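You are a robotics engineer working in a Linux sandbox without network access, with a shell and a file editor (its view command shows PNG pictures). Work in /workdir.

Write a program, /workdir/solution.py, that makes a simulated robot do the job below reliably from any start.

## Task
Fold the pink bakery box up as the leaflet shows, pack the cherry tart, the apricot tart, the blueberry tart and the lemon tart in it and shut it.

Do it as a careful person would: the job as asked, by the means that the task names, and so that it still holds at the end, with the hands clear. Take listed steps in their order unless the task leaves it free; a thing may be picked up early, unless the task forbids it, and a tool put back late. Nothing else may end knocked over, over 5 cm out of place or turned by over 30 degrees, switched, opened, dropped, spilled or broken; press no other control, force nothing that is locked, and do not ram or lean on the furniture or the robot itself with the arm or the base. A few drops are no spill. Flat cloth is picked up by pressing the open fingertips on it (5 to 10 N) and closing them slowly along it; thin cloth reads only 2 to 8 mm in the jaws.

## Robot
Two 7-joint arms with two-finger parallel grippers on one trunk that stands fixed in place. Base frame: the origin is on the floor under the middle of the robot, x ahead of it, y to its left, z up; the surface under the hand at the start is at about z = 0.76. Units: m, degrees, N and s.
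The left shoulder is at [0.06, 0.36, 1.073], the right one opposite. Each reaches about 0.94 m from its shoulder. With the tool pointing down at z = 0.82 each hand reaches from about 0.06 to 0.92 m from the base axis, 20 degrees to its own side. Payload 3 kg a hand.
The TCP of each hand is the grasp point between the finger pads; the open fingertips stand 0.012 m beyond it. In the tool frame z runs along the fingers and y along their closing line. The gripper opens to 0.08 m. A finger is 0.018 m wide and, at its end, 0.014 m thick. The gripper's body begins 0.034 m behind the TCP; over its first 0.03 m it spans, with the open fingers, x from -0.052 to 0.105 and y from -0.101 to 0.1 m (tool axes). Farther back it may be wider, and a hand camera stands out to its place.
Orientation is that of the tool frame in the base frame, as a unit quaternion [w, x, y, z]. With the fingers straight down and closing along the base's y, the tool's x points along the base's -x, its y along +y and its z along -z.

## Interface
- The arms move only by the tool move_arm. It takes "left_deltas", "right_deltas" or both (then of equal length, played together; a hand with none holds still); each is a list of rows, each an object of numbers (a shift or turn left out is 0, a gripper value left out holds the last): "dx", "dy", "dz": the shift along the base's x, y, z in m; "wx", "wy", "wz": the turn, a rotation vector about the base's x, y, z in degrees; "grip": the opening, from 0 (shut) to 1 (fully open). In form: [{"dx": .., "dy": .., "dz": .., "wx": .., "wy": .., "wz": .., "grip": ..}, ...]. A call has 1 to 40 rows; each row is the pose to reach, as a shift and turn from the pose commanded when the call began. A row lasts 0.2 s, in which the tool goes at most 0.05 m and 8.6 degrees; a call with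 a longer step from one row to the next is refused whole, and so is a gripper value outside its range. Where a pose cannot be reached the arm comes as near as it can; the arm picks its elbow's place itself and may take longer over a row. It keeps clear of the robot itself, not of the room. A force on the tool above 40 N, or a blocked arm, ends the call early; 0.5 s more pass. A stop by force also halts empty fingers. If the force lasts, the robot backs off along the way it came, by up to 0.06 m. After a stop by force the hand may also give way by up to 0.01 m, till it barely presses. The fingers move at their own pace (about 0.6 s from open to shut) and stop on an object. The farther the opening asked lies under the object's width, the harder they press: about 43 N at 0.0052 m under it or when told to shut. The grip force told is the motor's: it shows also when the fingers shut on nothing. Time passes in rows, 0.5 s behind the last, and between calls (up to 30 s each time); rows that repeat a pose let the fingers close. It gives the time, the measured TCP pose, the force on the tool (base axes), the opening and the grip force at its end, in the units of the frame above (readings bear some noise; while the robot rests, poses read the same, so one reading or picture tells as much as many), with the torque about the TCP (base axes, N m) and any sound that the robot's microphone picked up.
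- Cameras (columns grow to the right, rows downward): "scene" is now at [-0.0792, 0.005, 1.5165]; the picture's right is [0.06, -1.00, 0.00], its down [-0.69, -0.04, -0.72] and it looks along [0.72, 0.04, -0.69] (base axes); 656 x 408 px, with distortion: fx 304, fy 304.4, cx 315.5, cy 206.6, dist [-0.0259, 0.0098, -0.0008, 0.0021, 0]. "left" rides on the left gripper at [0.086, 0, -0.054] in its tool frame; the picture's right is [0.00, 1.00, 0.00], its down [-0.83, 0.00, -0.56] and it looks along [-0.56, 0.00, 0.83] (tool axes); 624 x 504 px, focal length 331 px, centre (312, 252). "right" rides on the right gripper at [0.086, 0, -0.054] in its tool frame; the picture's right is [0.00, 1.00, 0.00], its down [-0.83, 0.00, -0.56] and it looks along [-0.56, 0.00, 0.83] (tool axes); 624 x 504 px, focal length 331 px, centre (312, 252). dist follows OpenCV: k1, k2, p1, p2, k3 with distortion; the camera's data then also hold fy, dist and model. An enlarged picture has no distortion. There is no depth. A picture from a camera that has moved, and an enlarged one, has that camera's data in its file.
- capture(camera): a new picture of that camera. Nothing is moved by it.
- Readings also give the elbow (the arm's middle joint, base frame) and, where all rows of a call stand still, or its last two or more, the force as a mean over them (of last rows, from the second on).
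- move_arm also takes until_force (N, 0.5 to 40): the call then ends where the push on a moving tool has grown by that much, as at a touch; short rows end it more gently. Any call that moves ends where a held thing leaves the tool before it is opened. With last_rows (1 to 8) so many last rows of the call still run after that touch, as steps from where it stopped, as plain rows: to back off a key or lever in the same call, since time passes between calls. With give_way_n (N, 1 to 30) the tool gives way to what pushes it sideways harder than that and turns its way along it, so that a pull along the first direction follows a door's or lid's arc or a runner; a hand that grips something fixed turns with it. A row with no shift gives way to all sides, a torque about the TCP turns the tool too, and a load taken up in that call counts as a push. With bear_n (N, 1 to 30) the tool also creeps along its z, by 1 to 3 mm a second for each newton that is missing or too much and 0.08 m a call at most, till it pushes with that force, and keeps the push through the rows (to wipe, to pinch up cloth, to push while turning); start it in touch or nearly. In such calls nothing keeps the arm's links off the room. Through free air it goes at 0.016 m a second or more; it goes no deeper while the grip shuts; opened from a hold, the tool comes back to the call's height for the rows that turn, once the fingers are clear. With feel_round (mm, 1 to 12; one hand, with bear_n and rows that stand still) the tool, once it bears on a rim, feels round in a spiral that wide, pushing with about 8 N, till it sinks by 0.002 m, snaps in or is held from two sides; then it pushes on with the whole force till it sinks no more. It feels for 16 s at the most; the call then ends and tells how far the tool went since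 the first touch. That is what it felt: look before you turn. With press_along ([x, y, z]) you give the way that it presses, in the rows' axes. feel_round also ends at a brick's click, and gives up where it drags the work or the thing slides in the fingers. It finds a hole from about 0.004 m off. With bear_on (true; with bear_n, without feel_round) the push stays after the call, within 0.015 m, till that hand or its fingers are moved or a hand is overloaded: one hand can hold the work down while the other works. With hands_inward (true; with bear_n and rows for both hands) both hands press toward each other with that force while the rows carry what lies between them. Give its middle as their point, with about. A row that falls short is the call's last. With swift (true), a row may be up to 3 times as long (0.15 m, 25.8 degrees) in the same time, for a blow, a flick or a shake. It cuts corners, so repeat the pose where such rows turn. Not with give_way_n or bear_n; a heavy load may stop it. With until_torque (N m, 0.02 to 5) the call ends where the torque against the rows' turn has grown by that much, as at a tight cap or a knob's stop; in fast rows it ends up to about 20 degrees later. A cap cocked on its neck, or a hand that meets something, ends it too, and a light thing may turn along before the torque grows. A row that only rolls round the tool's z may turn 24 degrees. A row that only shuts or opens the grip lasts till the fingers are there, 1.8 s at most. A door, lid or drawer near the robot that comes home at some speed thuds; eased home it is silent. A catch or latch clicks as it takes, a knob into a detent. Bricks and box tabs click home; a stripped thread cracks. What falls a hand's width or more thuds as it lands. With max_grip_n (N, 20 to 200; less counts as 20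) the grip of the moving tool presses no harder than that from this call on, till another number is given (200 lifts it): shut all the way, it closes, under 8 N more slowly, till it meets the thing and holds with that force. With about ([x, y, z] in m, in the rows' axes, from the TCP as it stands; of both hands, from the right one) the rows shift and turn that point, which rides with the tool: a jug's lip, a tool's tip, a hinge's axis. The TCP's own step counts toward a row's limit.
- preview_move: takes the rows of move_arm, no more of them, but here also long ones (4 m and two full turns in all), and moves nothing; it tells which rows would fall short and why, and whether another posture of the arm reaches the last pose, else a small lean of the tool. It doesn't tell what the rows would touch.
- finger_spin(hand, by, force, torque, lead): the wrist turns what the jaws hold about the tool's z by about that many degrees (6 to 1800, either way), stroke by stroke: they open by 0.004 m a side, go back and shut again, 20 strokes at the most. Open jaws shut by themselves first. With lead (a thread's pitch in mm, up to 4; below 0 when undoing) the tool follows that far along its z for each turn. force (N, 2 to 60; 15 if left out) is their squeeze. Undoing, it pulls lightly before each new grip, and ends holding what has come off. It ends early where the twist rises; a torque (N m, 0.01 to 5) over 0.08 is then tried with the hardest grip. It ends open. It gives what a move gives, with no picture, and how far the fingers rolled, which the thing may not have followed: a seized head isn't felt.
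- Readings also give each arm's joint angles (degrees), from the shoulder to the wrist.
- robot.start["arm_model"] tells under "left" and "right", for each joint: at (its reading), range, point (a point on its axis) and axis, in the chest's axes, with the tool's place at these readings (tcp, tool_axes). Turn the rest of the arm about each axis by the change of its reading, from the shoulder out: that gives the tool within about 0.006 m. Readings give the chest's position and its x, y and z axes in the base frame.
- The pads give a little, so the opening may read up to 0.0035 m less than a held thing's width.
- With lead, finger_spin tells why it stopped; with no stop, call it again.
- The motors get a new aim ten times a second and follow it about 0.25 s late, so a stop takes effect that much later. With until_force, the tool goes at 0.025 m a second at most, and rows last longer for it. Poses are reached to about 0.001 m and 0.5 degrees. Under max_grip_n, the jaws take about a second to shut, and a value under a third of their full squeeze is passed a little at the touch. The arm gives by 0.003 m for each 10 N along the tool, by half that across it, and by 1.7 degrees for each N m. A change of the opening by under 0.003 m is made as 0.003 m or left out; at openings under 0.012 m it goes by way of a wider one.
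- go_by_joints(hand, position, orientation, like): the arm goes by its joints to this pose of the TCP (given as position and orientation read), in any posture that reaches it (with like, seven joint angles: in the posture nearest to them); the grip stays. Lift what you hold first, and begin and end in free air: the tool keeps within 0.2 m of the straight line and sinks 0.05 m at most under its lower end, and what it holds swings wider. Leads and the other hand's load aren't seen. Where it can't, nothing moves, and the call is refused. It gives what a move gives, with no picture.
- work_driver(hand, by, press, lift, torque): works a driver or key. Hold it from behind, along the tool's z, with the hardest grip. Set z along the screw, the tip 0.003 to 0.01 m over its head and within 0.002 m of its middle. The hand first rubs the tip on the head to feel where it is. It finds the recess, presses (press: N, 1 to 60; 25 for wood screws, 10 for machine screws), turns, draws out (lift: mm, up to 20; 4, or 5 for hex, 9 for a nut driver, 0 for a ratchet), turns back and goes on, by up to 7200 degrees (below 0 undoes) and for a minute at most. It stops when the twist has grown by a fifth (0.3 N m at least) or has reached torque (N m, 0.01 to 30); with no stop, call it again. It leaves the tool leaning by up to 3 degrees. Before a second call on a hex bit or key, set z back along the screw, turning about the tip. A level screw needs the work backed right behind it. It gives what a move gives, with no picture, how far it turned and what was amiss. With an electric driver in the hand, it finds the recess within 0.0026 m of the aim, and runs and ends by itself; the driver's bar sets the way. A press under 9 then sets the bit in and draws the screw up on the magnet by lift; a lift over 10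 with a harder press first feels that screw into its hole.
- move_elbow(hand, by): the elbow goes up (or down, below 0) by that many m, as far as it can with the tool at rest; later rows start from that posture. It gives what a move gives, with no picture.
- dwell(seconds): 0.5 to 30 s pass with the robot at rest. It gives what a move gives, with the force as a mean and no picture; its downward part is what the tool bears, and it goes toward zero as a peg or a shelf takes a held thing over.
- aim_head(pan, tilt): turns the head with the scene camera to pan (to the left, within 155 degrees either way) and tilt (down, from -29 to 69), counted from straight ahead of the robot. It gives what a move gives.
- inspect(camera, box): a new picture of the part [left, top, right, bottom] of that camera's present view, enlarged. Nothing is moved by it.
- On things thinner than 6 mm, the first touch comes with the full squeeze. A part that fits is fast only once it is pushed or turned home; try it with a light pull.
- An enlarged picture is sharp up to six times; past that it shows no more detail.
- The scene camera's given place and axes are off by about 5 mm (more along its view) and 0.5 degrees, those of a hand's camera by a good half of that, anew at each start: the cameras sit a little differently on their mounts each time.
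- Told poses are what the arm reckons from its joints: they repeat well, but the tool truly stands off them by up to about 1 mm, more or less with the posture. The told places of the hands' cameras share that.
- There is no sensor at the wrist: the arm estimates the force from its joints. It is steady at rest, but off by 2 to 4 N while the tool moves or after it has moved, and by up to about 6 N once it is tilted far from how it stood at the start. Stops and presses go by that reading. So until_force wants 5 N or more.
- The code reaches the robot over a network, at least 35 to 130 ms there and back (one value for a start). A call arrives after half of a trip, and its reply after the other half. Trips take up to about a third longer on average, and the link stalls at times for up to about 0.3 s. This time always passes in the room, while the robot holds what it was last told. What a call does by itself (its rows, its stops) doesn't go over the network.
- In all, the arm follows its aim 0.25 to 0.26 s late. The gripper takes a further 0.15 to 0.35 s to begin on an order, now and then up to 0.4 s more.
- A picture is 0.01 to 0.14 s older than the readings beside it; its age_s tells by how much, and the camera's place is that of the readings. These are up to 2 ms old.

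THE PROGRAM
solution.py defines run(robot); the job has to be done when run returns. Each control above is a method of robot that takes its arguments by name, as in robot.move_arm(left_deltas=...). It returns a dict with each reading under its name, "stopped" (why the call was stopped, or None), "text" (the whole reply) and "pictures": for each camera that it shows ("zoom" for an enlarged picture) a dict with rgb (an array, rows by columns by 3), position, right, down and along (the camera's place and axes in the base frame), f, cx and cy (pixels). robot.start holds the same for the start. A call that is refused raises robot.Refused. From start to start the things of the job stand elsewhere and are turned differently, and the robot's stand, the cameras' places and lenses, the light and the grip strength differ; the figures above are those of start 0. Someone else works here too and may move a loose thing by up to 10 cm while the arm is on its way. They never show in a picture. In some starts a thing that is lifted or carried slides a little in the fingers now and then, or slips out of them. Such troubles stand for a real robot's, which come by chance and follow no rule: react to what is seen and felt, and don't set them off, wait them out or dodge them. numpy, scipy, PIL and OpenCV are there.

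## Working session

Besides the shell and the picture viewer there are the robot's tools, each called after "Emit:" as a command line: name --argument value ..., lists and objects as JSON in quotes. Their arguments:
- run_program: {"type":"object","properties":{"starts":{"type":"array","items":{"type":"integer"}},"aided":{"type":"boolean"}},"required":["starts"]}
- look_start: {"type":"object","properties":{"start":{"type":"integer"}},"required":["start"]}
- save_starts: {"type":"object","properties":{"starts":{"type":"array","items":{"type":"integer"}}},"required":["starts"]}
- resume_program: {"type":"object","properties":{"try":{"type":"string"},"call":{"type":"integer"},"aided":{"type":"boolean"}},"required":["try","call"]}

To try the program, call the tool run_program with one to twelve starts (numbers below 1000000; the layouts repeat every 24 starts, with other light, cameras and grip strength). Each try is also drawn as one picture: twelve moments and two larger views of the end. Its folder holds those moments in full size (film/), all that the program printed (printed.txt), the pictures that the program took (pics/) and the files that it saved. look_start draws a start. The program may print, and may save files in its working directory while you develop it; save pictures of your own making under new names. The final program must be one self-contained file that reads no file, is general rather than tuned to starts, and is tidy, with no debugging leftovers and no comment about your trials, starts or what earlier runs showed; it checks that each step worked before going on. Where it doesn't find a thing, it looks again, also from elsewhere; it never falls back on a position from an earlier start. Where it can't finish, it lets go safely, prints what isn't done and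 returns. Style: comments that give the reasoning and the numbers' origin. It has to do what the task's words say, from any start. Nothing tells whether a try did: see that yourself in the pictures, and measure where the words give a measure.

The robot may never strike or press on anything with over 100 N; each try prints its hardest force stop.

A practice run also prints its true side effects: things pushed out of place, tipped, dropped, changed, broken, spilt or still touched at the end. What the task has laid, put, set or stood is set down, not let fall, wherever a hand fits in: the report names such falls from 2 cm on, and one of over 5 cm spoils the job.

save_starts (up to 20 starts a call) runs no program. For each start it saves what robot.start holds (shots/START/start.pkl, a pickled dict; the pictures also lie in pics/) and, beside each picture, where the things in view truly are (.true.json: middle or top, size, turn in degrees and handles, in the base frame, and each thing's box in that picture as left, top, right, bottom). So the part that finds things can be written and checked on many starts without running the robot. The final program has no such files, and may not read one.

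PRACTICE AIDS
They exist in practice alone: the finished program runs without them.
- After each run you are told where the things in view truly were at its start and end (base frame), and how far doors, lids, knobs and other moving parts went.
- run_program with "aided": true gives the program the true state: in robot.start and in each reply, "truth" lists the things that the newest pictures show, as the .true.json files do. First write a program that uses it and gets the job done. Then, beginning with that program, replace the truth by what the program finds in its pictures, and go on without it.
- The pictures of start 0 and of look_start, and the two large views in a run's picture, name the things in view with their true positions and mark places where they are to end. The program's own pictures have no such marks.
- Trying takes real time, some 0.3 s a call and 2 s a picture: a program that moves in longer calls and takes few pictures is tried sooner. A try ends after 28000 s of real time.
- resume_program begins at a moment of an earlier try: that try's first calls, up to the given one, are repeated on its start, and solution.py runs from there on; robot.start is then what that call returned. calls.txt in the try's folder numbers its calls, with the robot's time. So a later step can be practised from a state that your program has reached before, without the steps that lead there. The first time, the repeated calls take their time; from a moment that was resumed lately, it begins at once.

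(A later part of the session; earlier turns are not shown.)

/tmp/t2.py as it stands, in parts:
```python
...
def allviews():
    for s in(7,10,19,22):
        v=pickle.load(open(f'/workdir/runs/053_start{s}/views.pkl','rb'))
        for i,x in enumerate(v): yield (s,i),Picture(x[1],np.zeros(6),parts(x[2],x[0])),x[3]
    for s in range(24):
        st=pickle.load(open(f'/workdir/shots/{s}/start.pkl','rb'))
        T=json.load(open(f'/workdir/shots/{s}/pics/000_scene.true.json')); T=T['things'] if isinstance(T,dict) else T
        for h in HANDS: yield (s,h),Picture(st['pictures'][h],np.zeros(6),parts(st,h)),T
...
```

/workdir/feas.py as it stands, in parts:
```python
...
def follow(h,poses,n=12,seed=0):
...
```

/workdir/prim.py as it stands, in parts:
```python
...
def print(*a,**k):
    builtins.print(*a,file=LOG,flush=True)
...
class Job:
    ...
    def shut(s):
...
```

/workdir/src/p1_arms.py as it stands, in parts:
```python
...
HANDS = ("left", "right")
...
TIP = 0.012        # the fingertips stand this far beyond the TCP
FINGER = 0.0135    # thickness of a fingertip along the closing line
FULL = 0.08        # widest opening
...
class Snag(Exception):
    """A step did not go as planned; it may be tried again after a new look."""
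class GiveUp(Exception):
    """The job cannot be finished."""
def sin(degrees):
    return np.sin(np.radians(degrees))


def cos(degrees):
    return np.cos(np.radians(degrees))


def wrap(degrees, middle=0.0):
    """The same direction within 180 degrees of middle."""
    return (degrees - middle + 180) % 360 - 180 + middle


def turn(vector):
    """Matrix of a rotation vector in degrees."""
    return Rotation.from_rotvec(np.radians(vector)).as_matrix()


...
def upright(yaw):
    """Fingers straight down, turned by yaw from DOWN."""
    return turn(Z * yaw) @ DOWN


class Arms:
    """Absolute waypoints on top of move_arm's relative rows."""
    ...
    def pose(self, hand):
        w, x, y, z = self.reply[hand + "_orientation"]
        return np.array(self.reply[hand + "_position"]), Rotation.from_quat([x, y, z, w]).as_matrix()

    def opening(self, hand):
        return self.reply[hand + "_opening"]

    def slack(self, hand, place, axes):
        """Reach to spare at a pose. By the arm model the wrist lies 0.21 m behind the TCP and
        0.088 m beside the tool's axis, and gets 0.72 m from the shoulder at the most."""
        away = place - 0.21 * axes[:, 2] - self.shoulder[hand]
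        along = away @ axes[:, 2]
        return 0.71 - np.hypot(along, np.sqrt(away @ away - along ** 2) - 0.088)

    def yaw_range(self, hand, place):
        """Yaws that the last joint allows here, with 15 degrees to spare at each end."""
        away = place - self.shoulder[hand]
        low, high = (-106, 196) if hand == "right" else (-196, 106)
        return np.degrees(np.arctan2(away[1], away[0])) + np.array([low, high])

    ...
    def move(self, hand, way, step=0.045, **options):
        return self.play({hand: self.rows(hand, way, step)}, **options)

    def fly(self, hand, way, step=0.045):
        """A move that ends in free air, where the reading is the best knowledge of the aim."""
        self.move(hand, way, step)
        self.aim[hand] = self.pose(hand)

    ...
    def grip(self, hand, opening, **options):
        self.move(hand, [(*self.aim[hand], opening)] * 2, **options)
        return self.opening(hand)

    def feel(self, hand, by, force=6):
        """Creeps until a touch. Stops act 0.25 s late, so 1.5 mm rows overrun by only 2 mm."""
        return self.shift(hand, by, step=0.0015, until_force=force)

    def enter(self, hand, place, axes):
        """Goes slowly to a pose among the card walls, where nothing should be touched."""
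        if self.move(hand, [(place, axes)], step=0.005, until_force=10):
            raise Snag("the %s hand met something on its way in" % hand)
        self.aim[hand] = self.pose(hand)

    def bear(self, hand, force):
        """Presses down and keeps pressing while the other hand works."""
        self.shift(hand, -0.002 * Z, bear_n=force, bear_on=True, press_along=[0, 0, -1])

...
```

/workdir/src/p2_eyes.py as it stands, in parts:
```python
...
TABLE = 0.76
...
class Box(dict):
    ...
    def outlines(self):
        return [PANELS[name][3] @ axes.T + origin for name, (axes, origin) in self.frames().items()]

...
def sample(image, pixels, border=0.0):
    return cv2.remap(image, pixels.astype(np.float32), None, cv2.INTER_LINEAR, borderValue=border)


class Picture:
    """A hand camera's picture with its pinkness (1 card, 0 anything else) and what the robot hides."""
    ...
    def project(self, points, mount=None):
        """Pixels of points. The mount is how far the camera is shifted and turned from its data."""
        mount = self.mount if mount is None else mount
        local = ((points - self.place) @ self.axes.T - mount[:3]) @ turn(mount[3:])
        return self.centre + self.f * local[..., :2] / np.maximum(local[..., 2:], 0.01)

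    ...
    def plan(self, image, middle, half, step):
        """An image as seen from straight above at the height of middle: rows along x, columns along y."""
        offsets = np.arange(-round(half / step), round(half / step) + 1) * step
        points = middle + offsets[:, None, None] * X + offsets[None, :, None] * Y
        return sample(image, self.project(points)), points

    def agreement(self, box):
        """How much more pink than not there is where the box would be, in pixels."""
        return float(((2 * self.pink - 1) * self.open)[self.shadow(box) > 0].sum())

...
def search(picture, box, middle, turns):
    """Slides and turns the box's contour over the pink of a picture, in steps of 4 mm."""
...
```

View /tmp/m.png

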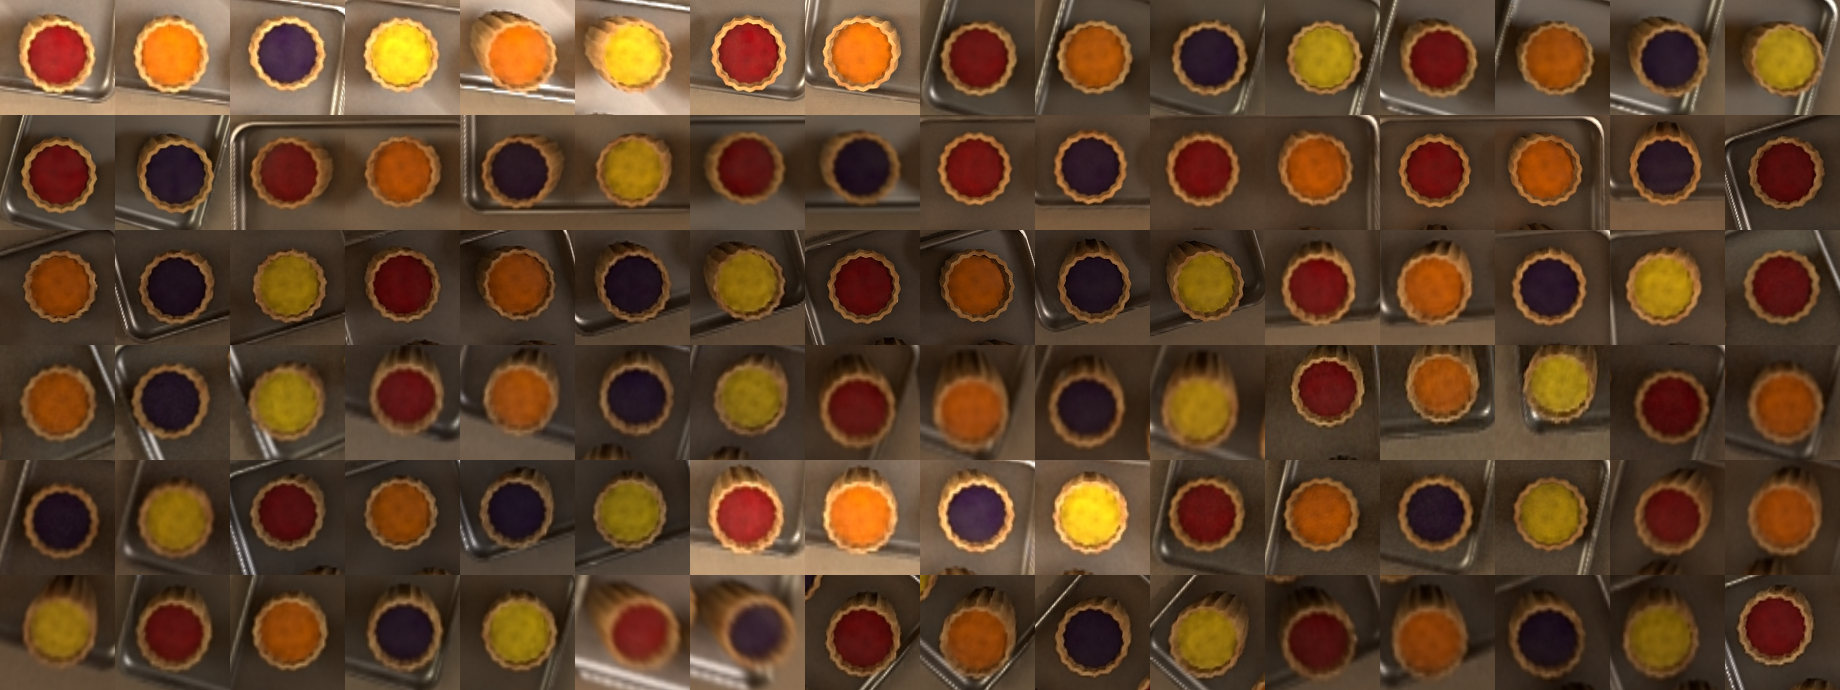

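```bash
cd /workdir; cat >> src/p2_eyes.py <<'E'


# Colours as log(red / green) and log(green / blue), measured in pictures. Tarts in packing order.
TARTS = {"cherry": (1.3, 0.1), "apricot": (0.7, 1.5), "blueberry": (0.4, -0.3), "lemon": (0.25, 1.65)}
OTHER_COLOURS = [(0.38, 0.6), (0.5, 0.05), (0.15, 0.2)]   # pastry, card, table and tin
TART_TOP = TABLE + 0.0225     # of a filling, on the tray or in the box


def find_tarts(picture, middle):
    """The middles of the fillings (discs of 20 mm radius in a pastry rim) that a picture shows."""
    step = 0.0015
    chroma, points = picture.plan(-np.diff(picture.log), middle * [1, 1, 0] + Z * TART_TOP, 0.4, step)
    seen = sample(picture.open, picture.project(points)) > 0.99
    colours = np.float32([*TARTS.values(), *OTHER_COLOURS])
    kind = np.array([((chroma - colour) ** 2) @ np.float32([2, 1]) for colour in colours]).argmin(0)
    radius = np.hypot(*np.mgrid[-18:19, -18:19]) * step

    def share(mask, low, high):
        ring = ((radius >= low) & (radius < high)).astype(np.float32)
        return cv2.filter2D(mask.astype(np.float32), -1, ring / ring.sum(), borderType=cv2.BORDER_CONSTANT)

    crust = np.minimum(2 * share(chroma[..., 1] > 0.25, 0.021, 0.025), 1) * (share(seen, 0, 0.023) > 0.99)
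    found = {}
    for number, name in enumerate(TARTS):
        filling = (kind == number) & seen
        score = (share(filling, 0, 0.018) - share(filling, 0.023, 0.027)) * crust
        if score.max() > 0.6:
            near = np.linalg.norm(points - points.reshape(-1, 3)[score.argmax()], axis=2) < 0.024
            found[name] = points[near & filling].mean(0)
    return found


def find_table_edge(pictures):
    """The x of the table's near edge: the sharpest change of colour that runs all along y."""
    steps = []
    for picture in pictures:
        middle = np.array([0.6, picture.place[1], TABLE])
        colour, points = picture.plan(picture.log, middle, 0.25, 0.002)
        usable = picture.plan(picture.open * (picture.pink < 0.5), middle, 0.25, 0.002)[0] > 0.99
        change = colour[:-4] - colour[4:]
        change[~(usable[:-4] & usable[4:])] = np.nan
        steps.append(change)
    steps = np.concatenate(steps, 1)
    sharpness = [np.linalg.norm(np.nanmedian(row, 0)) if np.isfinite(row).sum() > 150 else 0 for row in steps]
    return points[2 + np.argmax(np.convolve(sharpness, np.ones(3), "same")), 0, 0]
E
cat > /tmp/t3.py <<'E'
exec(open('/tmp/t2.py').read().rsplit("if __name__",1)[0])
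G={}
for k,p,T in allviews():
    t0=time.time(); f=find_tarts(p,p.place+[0.1,0,0]); TT={t['name'][:-5]:np.array(t['centre']) for t in T if t['name'].endswith(' tart')}
    vis=[n for n,c in TT.items() if p.plan(p.open,c*[1,1,0]+Z*.782,0.024,0.004)[0].min()>.99]
    if f or vis: print(k,{n[:2]:(np.round((c-TT[n])[:2]*1e3).astype(int).tolist() if n in TT else c) for n,c in f.items()},'MISS' if set(vis)-set(f) else '',set(vis)-set(f) or '')
    if k[1] in(0,1): G.setdefault(k[0],[]).append(p)
print(time.time()-t0)
for s,P in G.items(): print(s,find_table_edge(P),find_table_edge(P[:1]),find_table_edge(P[1:]))
E
python3 /tmp/t3.py
```

```text
(7, 0) {'ch': [-2, 0], 'ap': [-1, -1], 'bl': [-3, 0], 'le': [-2, 0]}  
(7, 5) {'ap': [-2, -1], 'le': [-2, 0]}  
(7, 6) {'ch': [-3, 1], 'ap': [-3, 0], 'bl': [-4, 1]}  
(10, 0) {'ch': [0, 1], 'ap': [0, 2], 'bl': [0, 1], 'le': [0, 2]}  
(10, 5) {'ch': [1, 1], 'ap': [1, 2], 'bl': [1, 2], 'le': [2, 2]}  
(10, 6) {'ch': [1, 1], 'ap': [4, 2], 'bl': [1, 2], 'le': [1, 1]}  
(19, 0) {'ch': [1, 2], 'ap': [-1, 0], 'bl': [-1, 2], 'le': [-2, 1]}  
(19, 1) {'ch': [-3, -1], 'ap': [-1, -7], 'bl': [-4, -1], 'le': [-4, -1]}  
(19, 4) {'ch': [-3, -2], 'bl': [-4, -1]}  
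(19, 5) {'ch': [-2, -3], 'ap': [-3, -4], 'le': [-4, -4]}  
(19, 6) {'ch': [-2, -2], 'ap': [-3, -5], 'bl': [-5, -1], 'le': [-5, -4]}  
(22, 0) {'ch': [0, 3], 'ap': [-1, 2], 'bl': [0, 3], 'le': [-2, 2]}  
(22, 1) {'ch': [4, -11], 'bl': [1, -7]}  
(22, 5) {'ch': [-2, 0], 'ap': [-3, 0], 'bl': [-3, 1], 'le': [-3, -1]}  
(22, 6) {'ch': [-1, 1], 'ap': [-2, -1], 'bl': [-2, 1], 'le': [-3, -1]}  
(0, 'left') {'ch': [-1, -3], 'ap': [0, -2], 'bl': [0, -2], 'le': [0, -2]}  
(1, 'left') {'ch': [-1, 0], 'ap': [0, 1], 'bl': [-1, -1], 'le': [0, 0]}  
(2, 'left') {'ch': [-5, 3], 'ap': [-5, 3], 'bl': [-5, 3], 'le': [-4, 3]}  
(3, 'left') {'ch': [3, -3], 'ap': [5, -4], 'bl': [3, -4], 'le': [5, -4]}  
(4, 'left') {'ch': [-10, 4], 'ap': [-13, 4], 'bl': [-10, 5], 'le': [-13, 6]}  
(4, 'right') {'le': [-2, 0]}  
(5, 'left') {'ch': [2, 3], 'ap': [1, 2], 'bl': [2, 3], 'le': [1, 2]}  
(6, 'left') {'ch': [-4, 0], 'ap': [-3, -1], 'bl': [-5, -1], 'le': [-4, -2]}  
(7, 'left') {'ch': [-2, -1], 'ap': [-2, -1], 'bl': [-3, -1], 'le': [-1, -1]}  
(8, 'left') {'ch': [-3, 0], 'ap': [-2, 0], 'bl': [-3, -1], 'le': [-3, -1]}  
(9, 'left') {'ch': [-2, 3], 'ap': [-1, 2], 'le': [-3, 2]}  
(9, 'right') {'ch': [-1, -6], 'bl': [-4, -5]}  
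(10, 'left') {'ch': [0, 1], 'ap': [0, 2], 'bl': [0, 2], 'le': [1, 2]}  
(10, 'right') {'ch': [-1, 5], 'ap': [-2, 3]} MISS {'blueberry'}
(11, 'left') {'ch': [3, 1], 'ap': [4, 1], 'bl': [4, 1], 'le': [5, 0]}  
(13, 'left') {'ch': [5, -3], 'ap': [4, -5], 'bl': [4, -3], 'le': [4, -4]}  
(14, 'left') {'ch': [-4, -5], 'ap': [-3, -4], 'bl': [-3, -5], 'le': [-2, -4]}  
(15, 'left') {'ch': [2, -2], 'ap': [3, -2], 'bl': [2, -2], 'le': [1, -2]}  
(16, 'left') {'ch': [2, -3], 'ap': [2, -3], 'bl': [2, -4], 'le': [3, -4]}  
(16, 'right') {'bl': [-4, 0]}  
(17, 'left') {'ch': [-3, -3], 'ap': [-3, -2], 'bl': [-2, -1], 'le': [-3, -2]}  
(18, 'left') {'ch': [2, 3], 'ap': [1, 3], 'bl': [1, 3], 'le': [2, 3]}  
(19, 'left') {'ch': [-1, 1], 'ap': [-1, -1], 'bl': [-2, 2], 'le': [-2, 0]}  
(19, 'right') {'ch': [-6, -3], 'ap': [-6, -3], 'le': [-7, -2]}  
(20, 'left') {'ch': [2, 0], 'ap': [1, 1], 'bl': [3, 1], 'le': [2, 1]}  
(21, 'left') {'ch': [-1, -1], 'ap': [-1, 0], 'bl': [0, -1], 'le': [0, 0]}  
(22, 'left') {'ch': [-1, 2], 'ap': [-2, 2], 'bl': [-1, 2], 'le': [-2, 1]}  
(22, 'right') {'ch': [-6, -9]}  
(23, 'left') {'ch': [5, 0], 'ap': [4, -1], 'bl': [4, -1], 'le': [4, -2]}  
(23, 'right') {'ap': [-2, 7], 'le': [1, 5]}  
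0.1525564193725586
7 0.596 0.598 0.596
10 0.6 0.6 0.598
19 0.5499999999999999 0.5519999999999999 0.758
22 0.5519999999999999 0.5519999999999999 0.5539999999999999
```

```bash
cd /workdir
cat lay.py; python3 lay.py; cat feas.py | head -60
```

```text
import json,glob,numpy as np
def things(k):
    T={}
    for f in glob.glob(f'shots/{k}/**/*.true.json',recursive=True):
        d=json.load(open(f))
        for x in (d['things'] if isinstance(d,dict) else d): T[x['name']]=x
    return T
if __name__=='__main__':
  for k in range(24):
    T=things(k); b=T.get('pink bakery box'); t=T.get('tin tart tray')
    oth=[(n,np.round(x['centre'][:2],2).tolist()) for n,x in T.items() if 'pink' not in n and 'tart' not in n and 'centre' in x and 'button' not in n]
    print(k,b and (b['centre'][:2],b['yaw']),t and (t['centre'][:2],t['yaw']),oth)
0 ([0.686, -0.222], 2.0) ([0.695, 0.313], -85.0) [('laser measure', [0.68, 0.5])]
1 ([0.744, -0.37], 25.0) ([0.673, 0.189], 23.0) [('laser measure', [0.68, 0.35])]
2 ([0.714, -0.237], 1.0) None []
3 ([0.725, -0.224], 4.0) ([0.774, 0.35], -19.0) [('laser measure', [0.72, 0.5])]
4 ([0.727, -0.277], 2.0) ([0.664, 0.19], 6.0) [('laser measure', [0.68, 0.4])]
5 ([0.709, -0.225], 16.0) ([0.694, 0.294], -16.0) [('laser measure', [0.68, 0.45])]
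6 ([0.716, -0.209], -4.0) ([0.728, 0.271], 107.0) []
7 ([0.735, -0.255], -163.0) ([0.791, 0.283], -98.0) []
8 ([0.704, -0.306], -177.0) ([0.699, 0.092], 167.0) []
9 ([0.726, -0.352], 4.0) ([0.813, 0.149], 75.0) [('laser measure', [0.72, 0.35])]
10 ([0.747, -0.36], -3.0) ([0.742, 0.142], 164.0) [('laser measure', [0.72, 0.35])]
11 ([0.696, -0.325], 22.0) ([0.745, 0.176], -42.0) [('laser measure', [0.68, 0.35])]
12 ([0.689, -0.357], -23.0) None [('yellow legal pad', [0.73, 0.6])]
13 ([0.71, -0.214], 24.0) None []
14 ([0.733, -0.29], -3.0) ([0.725, 0.176], 110.0) [('laser measure', [0.68, 0.4])]
15 ([0.713, -0.301], -3.0) ([0.706, 0.239], -158.0) [('laser measure', [0.68, 0.4])]
16 ([0.729, -0.274], 2.0) ([0.705, 0.235], 109.0) [('laser measure', [0.68, 0.4])]
17 ([0.719, -0.326], 6.0) ([0.761, 0.219], 6.0) [('laser measure', [0.72, 0.4])]
18 ([0.712, -0.257], -178.0) None []
19 ([0.768, -0.326], 153.0) ([0.746, -0.008], 90.0) [('laser measure', [0.68, 0.3]), ('glass water bottle', [0.98, 0.22])]
20 ([0.748, -0.23], 16.0) ([0.761, 0.222], -21.0) [('laser measure', [0.72, 0.45])]
21 ([0.694, -0.276], -13.0) ([0.675, 0.205], -34.0) [('laser measure', [0.68, 0.4])]
22 ([0.715, -0.387], 19.0) ([0.733, 0.099], 106.0) [('laser measure', [0.68, 0.3])]
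23 ([0.729, -0.275], -6.0) None [('laser measure', [0.68, 0.4])]
from kin import *
st=pickle.load(open('/workdir/shots/0/start.pkl','rb')); ARM={h:Arm(st,h) for h in('left','right')}
def frame(z,y):
    z=np.array(z,float); z/=np.linalg.norm(z); y=np.array(y,float); y-=z*(y@z); y/=np.linalg.norm(y); return np.column_stack([np.cross(y,z),y,z])
def follow(h,poses,n=12,seed=0):
    a=ARM[h]; rng=np.random.default_rng(seed); out=[]
    for k in range(n):
        q=rng.uniform(np.radians([-60,0,-90,30,-160,0,-200]),np.radians([60,90,90,150,160,170,110]))
        qs=[]
        for p,R in poses:
            q,e=a.ik(p,R,q,it=40 if qs else 100)
            if e>2e-3 or (qs and np.abs(q-qs[-1]).max()>0.7): break
            qs.append(q)
        if qs: 
            Q=np.array(qs); out.append((len(qs),round(np.degrees(min((Q-a.lo).min(),(a.hi-Q).min()))),np.degrees(Q[0]).round().tolist(),np.degrees(Q[-1]).round().tolist()))
    return sorted(out,reverse=True)
if __name__=='__main__':
    H=np.array([0.57,-0.22,0.7613])
    for phi in(-50,-25,0,25,50):
      for sg in(1,-1):
        R0=frame([np.cos(np.radians(phi)),np.sin(np.radians(phi)),0],[0,0,sg])
        poses=[(H+rv([0,t,0])@np.array([-0.04,0,0]),rv([0,t,0])@R0) for t in range(0,121,10)]
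        print(phi,sg,follow('right',poses)[:2])
```

```bash
cd /workdir; cat > src/p3_watch.py <<'E'
class Watch:
    """What the robot knows of the box, the tarts and the table, and how it looks at them."""

    def __init__(self, robot):
        self.robot = robot
        self.arms = Arms(robot)
        self.mounts = {hand: np.zeros(6) for hand in HANDS}
        self.box = Box(dict.fromkeys(["x", "y", "yaw", *PANELS], 0.0))
        self.edge = None      # x of the table's near edge
        self.tarts = {}       # last seen places
        self.tray_y = None    # the tray's right end

    def robot_parts(self, hand):
        """Point sets whose hulls cover what of the robot can get into a hand's picture."""
        def block(xs, ys, zs):
            return np.array([(x, y, z) for x in xs for y in ys for z in zs])

        parts = []
        for which in HANDS:
            place, axes = self.arms.pose(which)
            pad = self.arms.opening(which) / 2
            own = [np.vstack([block((-0.011, 0.011), (s * (pad - 0.001), s * (pad + thick)), [z])
                              for thick, z in ((0.015, 0.013), (0.028, -0.034))]) for s in (-1, 1)]
            if which != hand:
                own += [block((-0.033, 0.033), (-0.105, 0.105), (-0.034, -0.11)),
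                        block((-0.055, 0.11), (-0.03, 0.03), (-0.05, -0.11)),
                        block((-0.055, 0.055), (-0.055, 0.055), (-0.11, -0.28))]
            parts += [points @ axes.T + place for points in own]
        return parts

    def picture(self, hand):
        shot = self.robot.capture(camera=hand)["pictures"][hand]
        return Picture(shot, self.mounts[hand], self.robot_parts(hand))

    def view(self, hand, x, y, yaw=0.0, lean=14.0, height=0.36):
        """A picture from above (x, y). From 0.36 m the whole blank fits in, at about 1 mm a pixel."""
        self.clear(hand)
        self.arms.view(hand, np.array([x, y, TABLE + height]), yaw, lean)
        return self.picture(hand)

    def roof(self):
        """A TCP height at which a hand passes over the box."""
        return max(LEVEL + WALL, np.vstack(self.box.outlines())[:, 2].max()) + 0.05

    def clear(self, hand):
        place, _ = self.arms.aim[hand]
        if place[2] < self.roof() - 0.01:
            self.arms.rise(hand, self.roof() - place[2] + 0.01)

    def travel(self, hand, place, axes, opening):
        """To a pose above the work, over the box rather than through it."""
        self.clear(hand)
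        over = np.array([*place[:2], max(place[2], self.roof())])
        self.arms.fly(hand, [(over, axes, opening), (place, axes)])

    def park(self, hand, away=0.45):
        """Aside from the box, high enough to pass over anything on the table."""
        s = 1 if hand == "left" else -1
        self.travel(hand, np.array([0.5, self.box["y"] + s * away, TABLE + 0.26]), upright(-60 * s), 0.0)

    def survey(self):
        """Finds the blank, the tarts and the table's edge, and how the cameras truly sit."""
        pictures = [self.view("left", 0.6, 0.22)]
        self.find_all_tarts(pictures[0])
        for x, y in ((0.6, -0.28), (0.6, -0.55), (0.75, -0.3)):
            picture = self.view("right", x, y)
            pictures.append(picture)
            rough = search(picture, self.box, picture.place * [1, 1, 0] + [0.1, 0, LEVEL], range(0, 360, 5))
            box, support = fit([picture], rough, {"x": 0.02, "y": 0.02, "yaw": 5})
            if support > 0.3:
                break
        else:
            raise GiveUp("no flat pink box was found")
        self.box = box
        self.edge = find_table_edge(pictures)
        # A camera's error turns with its hand, so views from opposite sides tell it from the box's place.
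        x, y, _ = box.at(0, 0.06)
        pictures = [self.view("right", x - 0.04, y), self.view("right", x + 0.03, y - 0.05, 180, 20)]
        self.arms.view("right", np.array([0.55, y - 0.3, TABLE + 0.36]), 90)
        pictures += [self.view("left", x - 0.03, y + 0.25, -90, 5), self.view("left", x - 0.08, y + 0.2)]
        self.box, _ = fit(pictures, box, {"x": 0.02, "y": 0.02, "yaw": 5}, list(self.mounts.values()))
        self.park("left")

    def find_all_tarts(self, picture):
        """Looks from further places until all four tarts are seen."""
        self.tarts = {}
        for y in (0.4, 0.05, 0.6, None):
            self.tarts.update(find_tarts(picture, picture.place + 0.1 * X))
            if len(self.tarts) == len(TARTS):
                # The tray's corners lie 2.15 times as far from its middle as the tarts do.
                ys = np.array([place[1] for place in self.tarts.values()])
                self.tray_y = ys.mean() + 2.15 * (ys.min() - ys.mean())
                return
            if y is not None:
                picture = self.view("left", 0.68, y)
        raise GiveUp("only these tarts were found: " + ", ".join(self.tarts))

    def match(self, picture, box, unsure):
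        """Fits the box to a picture. The panels in unsure may stand at any angle."""
        leeway = {"x": 0.01, "y": 0.01, "yaw": 3.0}
        box, _ = fit([picture], box, leeway, reaches=(12, 8, 5))
        for name in unsure:
            # Where the contour does not tell angles apart, the expected one wins.
            box = max((box.but({name: box[name] + by}) for by in range(-120, 61, 6) if -30 < box[name] + by < 125),
                      key=lambda trial: picture.agreement(trial) - 2 * abs(trial[name] - box[name]))
        leeway.update({name: 2.0 for name in PANELS if box[name]})
        leeway.update(dict.fromkeys(unsure, 10.0))
        return fit([picture], box, leeway, reaches=(8, 5, 3, 3))

    def look(self, *unsure, hand="right", v=-0.06):
        """Finds the box anew, from above the point v of its middle line."""
        for dx, dy in ((-0.04, 0.0), (-0.09, -0.05), (0.02, -0.08)):
            x, y, _ = self.box.at(0, v)
            picture = self.view(hand, x + dx, y + (dy if hand == "right" else -dy))
            box, support = self.match(picture, self.box, unsure)
            if support < 0.75:
                moved = search(picture, self.box, self.box.at(0, 0), range(-45, 46, 5))
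                box, support = max((box, support), self.match(picture, moved, unsure), key=lambda pair: pair[1])
            if support > 0.55:
                self.box = box
                return
        raise Snag("the box does not look as it should")
E
cat > src/p4_fold.py <<'E'
def tool(box, yaw, lean=0.0):
    """A hand's orientation at the box. At yaw 90 or -90 it closes along u, with its camera
    toward the front or the lid; with lean above 0 its fingers point toward the front."""
    return box.axes @ turn(-X * lean) @ upright(yaw)


def tip_ways(lean):
    """For a hand with this lean, in (v, height): along the fingers, and square to them upward."""
    return np.array([-sin(lean), -cos(lean)]), np.sign(lean) * np.array([-cos(lean), sin(lean)])


class Flat:
    """A panel that lies on the table and is folded by the back of an upright finger."""

    def __init__(self, box, u, v, out, length, axes):
        self.crease, self.out, self.length, self.axes = box.at(u, v), box.axes @ out, length, axes

    def pushing(self, angle, first, depth):
        """The pose that keeps the panel at angle. Up to 90 degrees its edge rests against the
        finger, depth above the tip at the first angle and 9 mm at the last; then the tip's
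        corner bears on its back."""
        along = cos(angle) * self.out + sin(angle) * Z
        back = sin(angle) * self.out - cos(angle) * Z
        if angle <= 90:
            tip = self.length * along - Z * np.interp(angle, [first, 90], [depth, 0.009])
        else:
            tip = (self.length - 0.009) * along
        return self.crease + tip + CARD / 2 * back + FINGER * self.out + TIP * Z, self.axes


class Fold(Watch):
    """The steps of the leaflet. The box lies with its lid to the left, so that the left hand
    can pin it there while the right one folds."""

    def pin_pose(self, spot, axes):
        lean = np.degrees(np.arccos(-axes[2, 2]))
        # A leaning fingertip touches with its edge, 9 mm off its middle.
        return spot + Z * (CARD / 2 + TIP * cos(lean) + 0.009 * sin(lean)) - axes[:, 2] * [TIP, TIP, 0], axes

    def touch_down(self, hand, place, axes, opening):
        """Lowers a hand till it touches what should be at place."""
        self.travel(hand, place + Z * 0.06, axes, opening)
        self.arms.enter(hand, place + Z * 0.008, axes)
        if not self.arms.feel(hand, -Z * 0.015):
            raise Snag("the %s hand found no card to press on" % hand)

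    def pin(self, hand, spot, axes, opening=FULL):
        """Pins flat card under both fingertips. 25 N hold against a crease and stay well under the
        robot's 40 N stop."""
        self.touch_down(hand, *self.pin_pose(spot, axes), opening)
        self.arms.bear(hand, 25)

    def pinch(self, hand, place, axes, opening, aside=np.zeros(3), thickness=CARD, **options):
        """Takes upright card between the jaws, coming down from aside where it may lean that way."""
        self.travel(hand, place + aside + Z * 0.05, axes, opening)
        self.arms.enter(hand, place + aside, axes)
        self.arms.move(hand, [(place + aside * part, axes, opening * part) for part in (0.75, 0.5, 0.25, 0, 0)],
                       **options)
        if not 0.4 * thickness < self.arms.opening(hand) < 2 * thickness:
            raise Snag("the %s hand did not get hold of the card" % hand)

    def let_go(self, hand):
        """Frees a hand from whatever it pins or holds."""
        if self.arms.aim[hand][0][2] < self.roof() - 0.01:
            self.arms.grip(hand, max(0.032, self.arms.opening(hand)), max_grip_n=200)
            self.clear(hand)

    def touch_edge(self, hand, panel, gap, sweep=0.014):
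        """Sets a fingertip on the table outside a panel and brings it up to the edge.
        Gives how far that lies from where it was seen."""
        start = panel.crease + panel.out * (panel.length + FINGER + gap / 2 + sweep / 2) + Z * (TIP - 0.0017)
        self.arms.fly(hand, [(start + Z * height, panel.axes, gap) for height in (0.03, 0.016, 0.008)])
        self.arms.move(hand, [(start - Z * 0.001, panel.axes)], until_force=5)
        if not self.arms.feel(hand, -panel.out * (sweep + 0.004)):
            raise Snag("the panel's edge was not felt")
        self.arms.shift(hand, Z * 0.0002, bear_n=10, press_along=list(-panel.out))
        return (self.arms.pose(hand)[0] - start) @ panel.out + sweep / 2

    def pry(self, hand, panel, rises, gap=0.0):
        """Gets a panel off the table: the finger presses on its edge with 10 N and takes it up by
        friction. The edge creeps down the finger meanwhile, so it is done in two strokes."""
        arms = self.arms
        self.travel(hand, panel.pushing(0, 0, 0)[0] + panel.out * (0.007 + gap / 2) + Z * 0.05, panel.axes, gap)
        for stroke, rise in enumerate(rises):
            if stroke:
                arms.shift(hand, panel.out * 0.012, step=0.006)
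                arms.aim[hand] = arms.pose(hand)
            off = self.touch_edge(hand, panel, gap)
            if not stroke:
                felt = panel.crease + panel.out * (off + gap / 2 + 0.001)
            arms.shift(hand, Z * rise, step=0.001, bear_n=10, press_along=list(-panel.out))
        panel.crease = felt
        tip = arms.pose(hand)[0] - TIP * Z - felt
        angle = np.degrees(np.arccos(np.clip((tip @ panel.out - FINGER + 0.0005) / panel.length, -1, 1)))
        if not 20 < angle < 66:
            raise Snag("the panel slid off the finger")
        depth = panel.length * sin(angle) - 0.001 - tip[2]
        arms.move(hand, [panel.pushing(to, angle, depth) for to in np.linspace(angle + 4, 70, 5)])
        place = arms.aim[hand][0]
        arms.fly(hand, [(place + panel.out * 0.02 + Z * 0.005, panel.axes), (place + panel.out * 0.025 + Z * 0.05, panel.axes)])

    def crease(self, hand, panel, top, seconds, back):
        """Bends a lifted panel to top and waits, since the card's set grows for some seconds."""
        def at(angle):
            return panel.pushing(angle, 30, 0.012)

        start = at(30)[0] + panel.out * 0.012
        self.travel(hand, start + Z * 0.06, panel.axes, 0.0)
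        self.arms.enter(hand, start, panel.axes)
        self.arms.move(hand, [*map(at, range(30, top, 8)), *[at(top)] * (2 + 5 * seconds)])
        self.arms.move(hand, [*map(at, range(top, back, -12)), at(back)])
        self.arms.fly(hand, [at(min(back, 65)), (at(min(back, 65))[0] + panel.out * 0.01 + Z * 0.05, panel.axes)])

    # Placing the box

    def facing(self):
        """The box as it lies, or end for end if its front is to the left. Its sides are alike either way."""
        return self.box.but({"yaw": wrap(2 * self.box["yaw"]) / 2})

    def base_pin(self, box):
        return box.at(0.008, 0.05), turn(Z * 20) @ tool(box, -90, 28)

    def end_pin(self, box):
        """On the panel beyond the left wall, shifted so as to stay over the table."""
        return box.at(np.clip(0.0013 * box["yaw"], -0.03, 0.03), 0.17), tool(box, -90, 28)

    def slide_into_reach(self):
        """Drags the flat blank by a fingertip to where the left hand can pin its base."""
        def margin(shift):
            box, facing = (b.but({"x": b["x"] + shift[0], "y": b["y"] + shift[1]}) for b in (self.box, self.facing()))
            spot, axes = self.end_pin(facing)
            return min(self.arms.slack("left", *self.pin_pose(*self.base_pin(facing))) + 0.01,
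                       spot[0] - 0.05 - self.edge, box["x"] - 0.045 - self.edge,
                       self.tray_y - np.vstack(box.outlines())[:, 1].max(),
                       self.tray_y - (spot + 0.11 * facing.axes[:, 1])[1], 0.03)

        shifts = np.mgrid[-0.2:0.1:0.008, -0.2:0.2:0.008].reshape(2, -1).T
        for _ in range(4):
            self.look(v=0.05)
            shift = max(shifts, key=lambda shift: margin(shift) - 0.02 * np.linalg.norm(shift))
            if margin((0, 0)) > margin(shift) - 0.008:
                return
            self.touch_down("right", *self.pin_pose(self.box.at(0, 0.02), tool(self.facing(), 0)), 0.0)
            self.arms.shift("right", -Z * 0.004)
            # The card lags a pressing fingertip by about a twelfth of the way.
            self.arms.shift("right", np.append(shift * 1.08, 0), step=0.01)
            self.box = self.box.but({"x": self.box["x"] + shift[0], "y": self.box["y"] + shift[1]})

    def carry(self, goal, handles):
        """Slides the box to goal by an upright wall. handles: (u, v, hand's yaw, thickness).
        It turns about its centre of mass, 55 mm behind the base's middle, and the lid sweeps over
        the table, as it would droop and catch on the way back from beyond the edge."""
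        arms = self.arms
        for _ in range(5):
            box = self.box
            by = wrap(goal["yaw"], -90) - wrap(box["yaw"], -90)
            if abs(by) < 2 and np.linalg.norm(goal.at(0, 0) - box.at(0, 0)) < 0.006:
                return

            def leeway(handle):
                """How much of the turn the wrist allows with this grip."""
                low, high = arms.yaw_range("right", box.at(0, 0))
                yaw = wrap(box["yaw"] + handle[2], (low + high) / 2)
                return abs(np.clip(yaw + by, low, high) - yaw) - 1e-3 * abs(yaw) if low < yaw < high else -1

            u, v, yaw, thickness = max(handles, key=leeway)
            part = min(1.0, (leeway((u, v, yaw)) + 0.2) / max(abs(by), 1e-3))
            start, end = box.at(0, 0.055), goal.at(0, 0.055)
            pivot = np.array([self.edge + 0.07, min(start[1], self.tray_y - 0.285), LEVEL])
            if abs(by) < 40:
                stops = [(start + (end - start) * k, by * part * k) for k in np.linspace(0, 1, 6)[1:]]
            else:
                stops = [(pivot, angle) for angle in np.linspace(0, by * part, int(abs(by) / 8) + 2)]
                stops += [(end, by)] * (part == 1)
            place, axes = box.at(u, v, 0.038), tool(box, yaw)
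            self.pinch("right", place, axes, 0.05, thickness=thickness, max_grip_n=25)
            arms.move("right", [(middle + turn(Z * angle) @ (place - start) + Z * 0.0005, turn(Z * angle) @ axes)
                                for middle, angle in stops], step=0.02)
            middle, angle = stops[-1]
            x, y, _ = middle + turn(Z * angle) @ (box.at(0, 0) - start)
            self.box = box.but({"x": x, "y": y, "yaw": wrap(box["yaw"] + angle)})
            self.let_go("right")
            self.look(v=0.05)
        raise Snag("the box did not come to its place")

    def station(self, room, pose_of_left):
        """Carries the box to the table's near edge, lid to the left and room from the tray, but no
        farther to the right than the left hand can follow."""
        goal = self.box.but({"x": self.edge + 0.065, "y": min(-0.25, self.tray_y - room), "yaw": 0.0})
        while self.arms.slack("left", *pose_of_left(goal)) < 0 and goal["y"] < self.tray_y - 0.33:
            goal["y"] += 0.005
        near = LEFT if abs(self.box["yaw"]) < 90 else RIGHT
        self.carry(goal, [(near * SIDE, 0.03, yaw, CARD) for yaw in (-90, 90)])

    # The sides

    def sides(self, below):
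        """The sides that stand at less than below, with their names and where they are in facing()."""
        flip = 1 if abs(self.box["yaw"]) < 90 else -1
        return [(("side", s * flip), s) for s in (RIGHT, LEFT) if self.box["side", s * flip] < below]

    def lift_sides(self):
        self.slide_into_reach()
        self.look()
        # Pinned any farther from the crease, the base comes up instead of the side.
        self.pin("left", *self.base_pin(self.facing()))
        self.look()
        for name, s in self.sides(25):
            box = self.facing()
            self.pry("right", Flat(box, s * SIDE, -0.055, s * X, 0.051, tool(box, 90)), (0.022, 0.030))
            self.box[name] = 33.0
            self.look(name)
        self.let_go("left")

    def crease_sides(self):
        self.pin("left", *self.end_pin(self.facing()))
        self.look()
        for name, s in self.sides(83)[::-1]:
            box = self.facing()
            self.crease("right", Flat(box, s * SIDE, 0.03, s * X, 0.051, tool(box, 90)), 162, 10, 88)
            # The ears are bent back a little where they meet the table.
            self.box.update({name: 88.0, ("ear", name[1], FRONT): -20.0, ("ear", name[1], BACK): -20.0})
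            self.look(name, ("ear", name[1], FRONT), ("ear", name[1], BACK))
        self.let_go("left")

    # The ears

    def wall_pose(self, box):
        return box.at(-SIDE, 0.04, 0.036), tool(box, -90, 26)

    def fold_ears(self):
        self.station(0.39, self.wall_pose)
        self.look()
        self.pin("left", self.box.at(0.01, 0.285), tool(self.box, -90, 16))
        self.look()
        # The back ears have to stand square, or the back wall jams on them. The front ones stay
        # short of that, or they end up in the inner wall's way.
        for s, e, top, rest, rows in ((RIGHT, FRONT, 138, 78, 8), (LEFT, FRONT, 138, 78, 8),
                                      (LEFT, BACK, 160, 90, 30), (RIGHT, BACK, 160, 90, 30)):
            if self.box["ear", s, e] < 60:
                self.fold_ear(s, e, top, rest, rows)
                self.box["ear", s, e] = rest - 1.0
                self.look(("ear", s, e))
        self.let_go("left")

    def fold_ear(self, s, e, top, rest, rows):
        """Pinches an ear from above and swings it round its upright crease."""
        box = self.box

        def at(angle):
            swing = turn(Z * s * e * angle)
            return box.at(s * SIDE, e * EAR, 0.036) + swing @ box.axes @ Y * e * 0.047, swing @ tool(box, -90 * s * e)

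        self.pinch("right", *at(0), 0.064, aside=box.axes @ X * s * 0.012)
        self.arms.move("right", [*map(at, np.linspace(0, top, 21)), *[at(top)] * (1 + rows),
                                 *map(at, np.linspace(top, rest, 10))])
        self.let_go("right")

    # The front wall

    def fold_front(self):
        self.look()
        self.pinch("left", *self.wall_pose(self.box), 0.064, aside=self.box.axes @ X * -0.012)
        self.arms.bear("left", 15)
        self.look()
        self.pry_front()
        self.roll_front()
        self.latch_front()
        self.box.update(front=89.0, top=90.0, inner=90.0)
        self.let_go("right")
        self.let_go("left")
        self.look("front", "inner")

    def pry_front(self):
        """Lifts the inner wall's edge by 51 mm in one go. The finger leans over with the card, which
        keeps the push from buckling the chain of panels."""
        arms, box = self.arms, self.box
        panel = Flat(box, 0, -END - WALL, -Y, 0.056, tool(box, 0))
        self.travel("right", panel.pushing(0, 0, 0)[0] + panel.out * 0.01 + Z * 0.05, panel.axes, 0.0)
        self.touch_edge("right", panel, 0.0, sweep=0.02)

        def at(height):
            lean = turn(np.cross(panel.out, Z) * 25 * height / 0.051)
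            inward = 0.075 - np.sqrt(0.075 ** 2 - height ** 2)
            return Z * height - panel.out * inward + lean @ (panel.out * FINGER + Z * TIP), lean @ panel.axes

        for low in (0.0, 0.017, 0.034):
            origin = arms.aim["right"][0] - at(low)[0]
            arms.move("right", [(origin + place, axes) for place, axes in map(at, low + np.linspace(0, 0.017, 13)[1:])],
                      bear_n=11, press_along=list(-panel.out))
        arms.shift("right", panel.out * 0.03, step=0.008)
        arms.fly("right", [(arms.pose("right")[0] + Z * 0.01, panel.axes)])

    def straddle(self, v, height, gap):
        """Open jaws across the front wall: the pad of the finger nearer the lid is at v, the tips at height."""
        return self.box.at(0, v - gap / 2, height + TIP), tool(self.box, 0), gap

    def roll_front(self):
        """One finger stands the front up, tips the inner wall over and pushes it down inside, while
        the other keeps the front wall from springing back."""
        def stand(angle):
            return self.straddle(-END - 0.102 * cos(angle) - CARD / 2 * sin(angle) - FINGER,
                                 0.102 * sin(angle) - 0.014, 0.036)

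        def tip(angle):
            arm = np.interp(angle, [90, 130], [0.037, 0.043])
            return self.straddle(-END - arm * cos(angle) - CARD / 2 * sin(angle) - FINGER,
                                 WALL + arm * sin(angle) - CARD / 2 * cos(angle),
                                 np.interp(angle, [150, 180], [0.036, 0.05]))

        def tuck(angle):
            arm = np.interp(angle, [0, 60], [0.030, 0.038])
            v = -0.0697 + arm * cos(angle) + CARD / 2 * sin(angle)
            # The outer finger comes down wide of the wall's top before it closes in.
            return self.straddle(v, WALL - arm * sin(angle) + CARD / 2 * cos(angle),
                                 v + np.interp(angle, [20, 40], [0.092, 0.0785]))

        place, axes, gap = stand(10)
        start = place - self.box.axes @ Y * 0.015
        self.arms.fly("right", [(start + Z * 0.06, axes, gap)])
        self.arms.enter("right", start, axes)
        self.arms.move("right", [stand(angle) for angle in (*np.arange(10, 25, 1.5), *range(27, 41, 3), *range(45, 91, 5))])
        self.arms.move("right", [tip(angle) for angle in range(95, 181, 5)])
        for first in (0, 24, 44):
            self.arms.move("right", [tuck(angle) for angle in range(first, max(first + 17, 21), 4)])
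        self.arms.move("right", [self.straddle(v, height, v + 0.0785)
                                 for v, height in ((-0.055, 0.019), (-0.060, 0.019), (-0.065, 0.020))])

    def latch_front(self):
        """Squeezes the double wall, rising so that the tabs ride over the base to their slots, then
        presses them home with the palm."""
        arms = self.arms
        axes = tool(self.box, 0)

        def at(height):
            return self.box.at(0, -0.0715, height), axes

        arms.move("right", [(*at(0.033), 0.0)] * 2, max_grip_n=45)
        for _ in range(8):
            arms.shift("right", Z * 0.0015, 0.0)
            if arms.opening("right") < 0.0125:
                break
        else:
            raise Snag("the inner wall did not close up")
        arms.move("right", [(*at(0.040), 0.014)] * 2, max_grip_n=200)
        arms.move("right", [at(0.026)], step=0.003)
        arms.feel("right", -Z * 0.01, 8)
        arms.move("right", [arms.aim["right"]] * 8, bear_n=18, press_along=[0, 0, -1])
        arms.grip("right", 0.0, max_grip_n=30)
        arms.move("right", [(*arms.aim["right"], 0.013)] * 12, bear_n=25, press_along=[0, 0, -1], max_grip_n=200)

    # The lid's wings and flap

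    def flap_panel(self, box, u=0.0):
        return Flat(box, u, END + WALL + LID, Y, 0.042, tool(box, 0))

    def fold_wings(self):
        self.station(0.39, lambda box: self.flap_panel(box).pushing(125, 30, 0.012))
        self.look(v=0.05)
        self.pin("left", self.box.at(0, 0.258), tool(self.box, -90, 30), 0.048)
        self.look(v=0.05)
        for s in (RIGHT, LEFT):
            if self.box["wing", s] < 87:
                panel = Flat(self.box, s * WING, 0.192, s * X, 0.043, tool(self.box, 90))
                if self.box["wing", s] < 25:
                    self.pry("right", panel, (0.019, 0.026))
                self.crease("right", panel, 165, 5, 75)
                self.box["wing", s] = 93.0
                self.look(("wing", s), v=0.05)
        self.let_go("left")

    def side_grip(self, hand, s):
        """Holds the box down by a side wall, leaning away from the lid."""
        self.pinch(hand, self.box.at(s * SIDE, -0.038, 0.042), tool(self.box, 90, -30), 0.032)
        self.arms.bear(hand, 24)

    def fold_flap(self):
        """The flap is left at 70 degrees, so that it will press on the front wall and keep the lid shut."""
        if self.box["flap"] < 25:
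            self.look(hand="left", v=0.36)
            # Any wider, the fingers would bend the near wing back.
            self.pin("right", self.box.at(-0.02, 0.16), tool(self.box, 90, -6), 0.032)
            self.look(hand="left", v=0.36)
            self.pry("left", self.flap_panel(self.box, 0.04), (0.019, 0.026), gap=0.04)
            self.box["flap"] = 33.0
            self.let_go("right")
        self.side_grip("right", LEFT)
        self.look("flap", hand="left", v=0.25)
        self.crease("left", self.flap_panel(self.box), 125, 5, 60)
        self.box["flap"] = 70.0
        self.let_go("right")
        self.look("flap", hand="left", v=0.25)
        self.park("left", 0.55)
E
```

```text
(no output)
```

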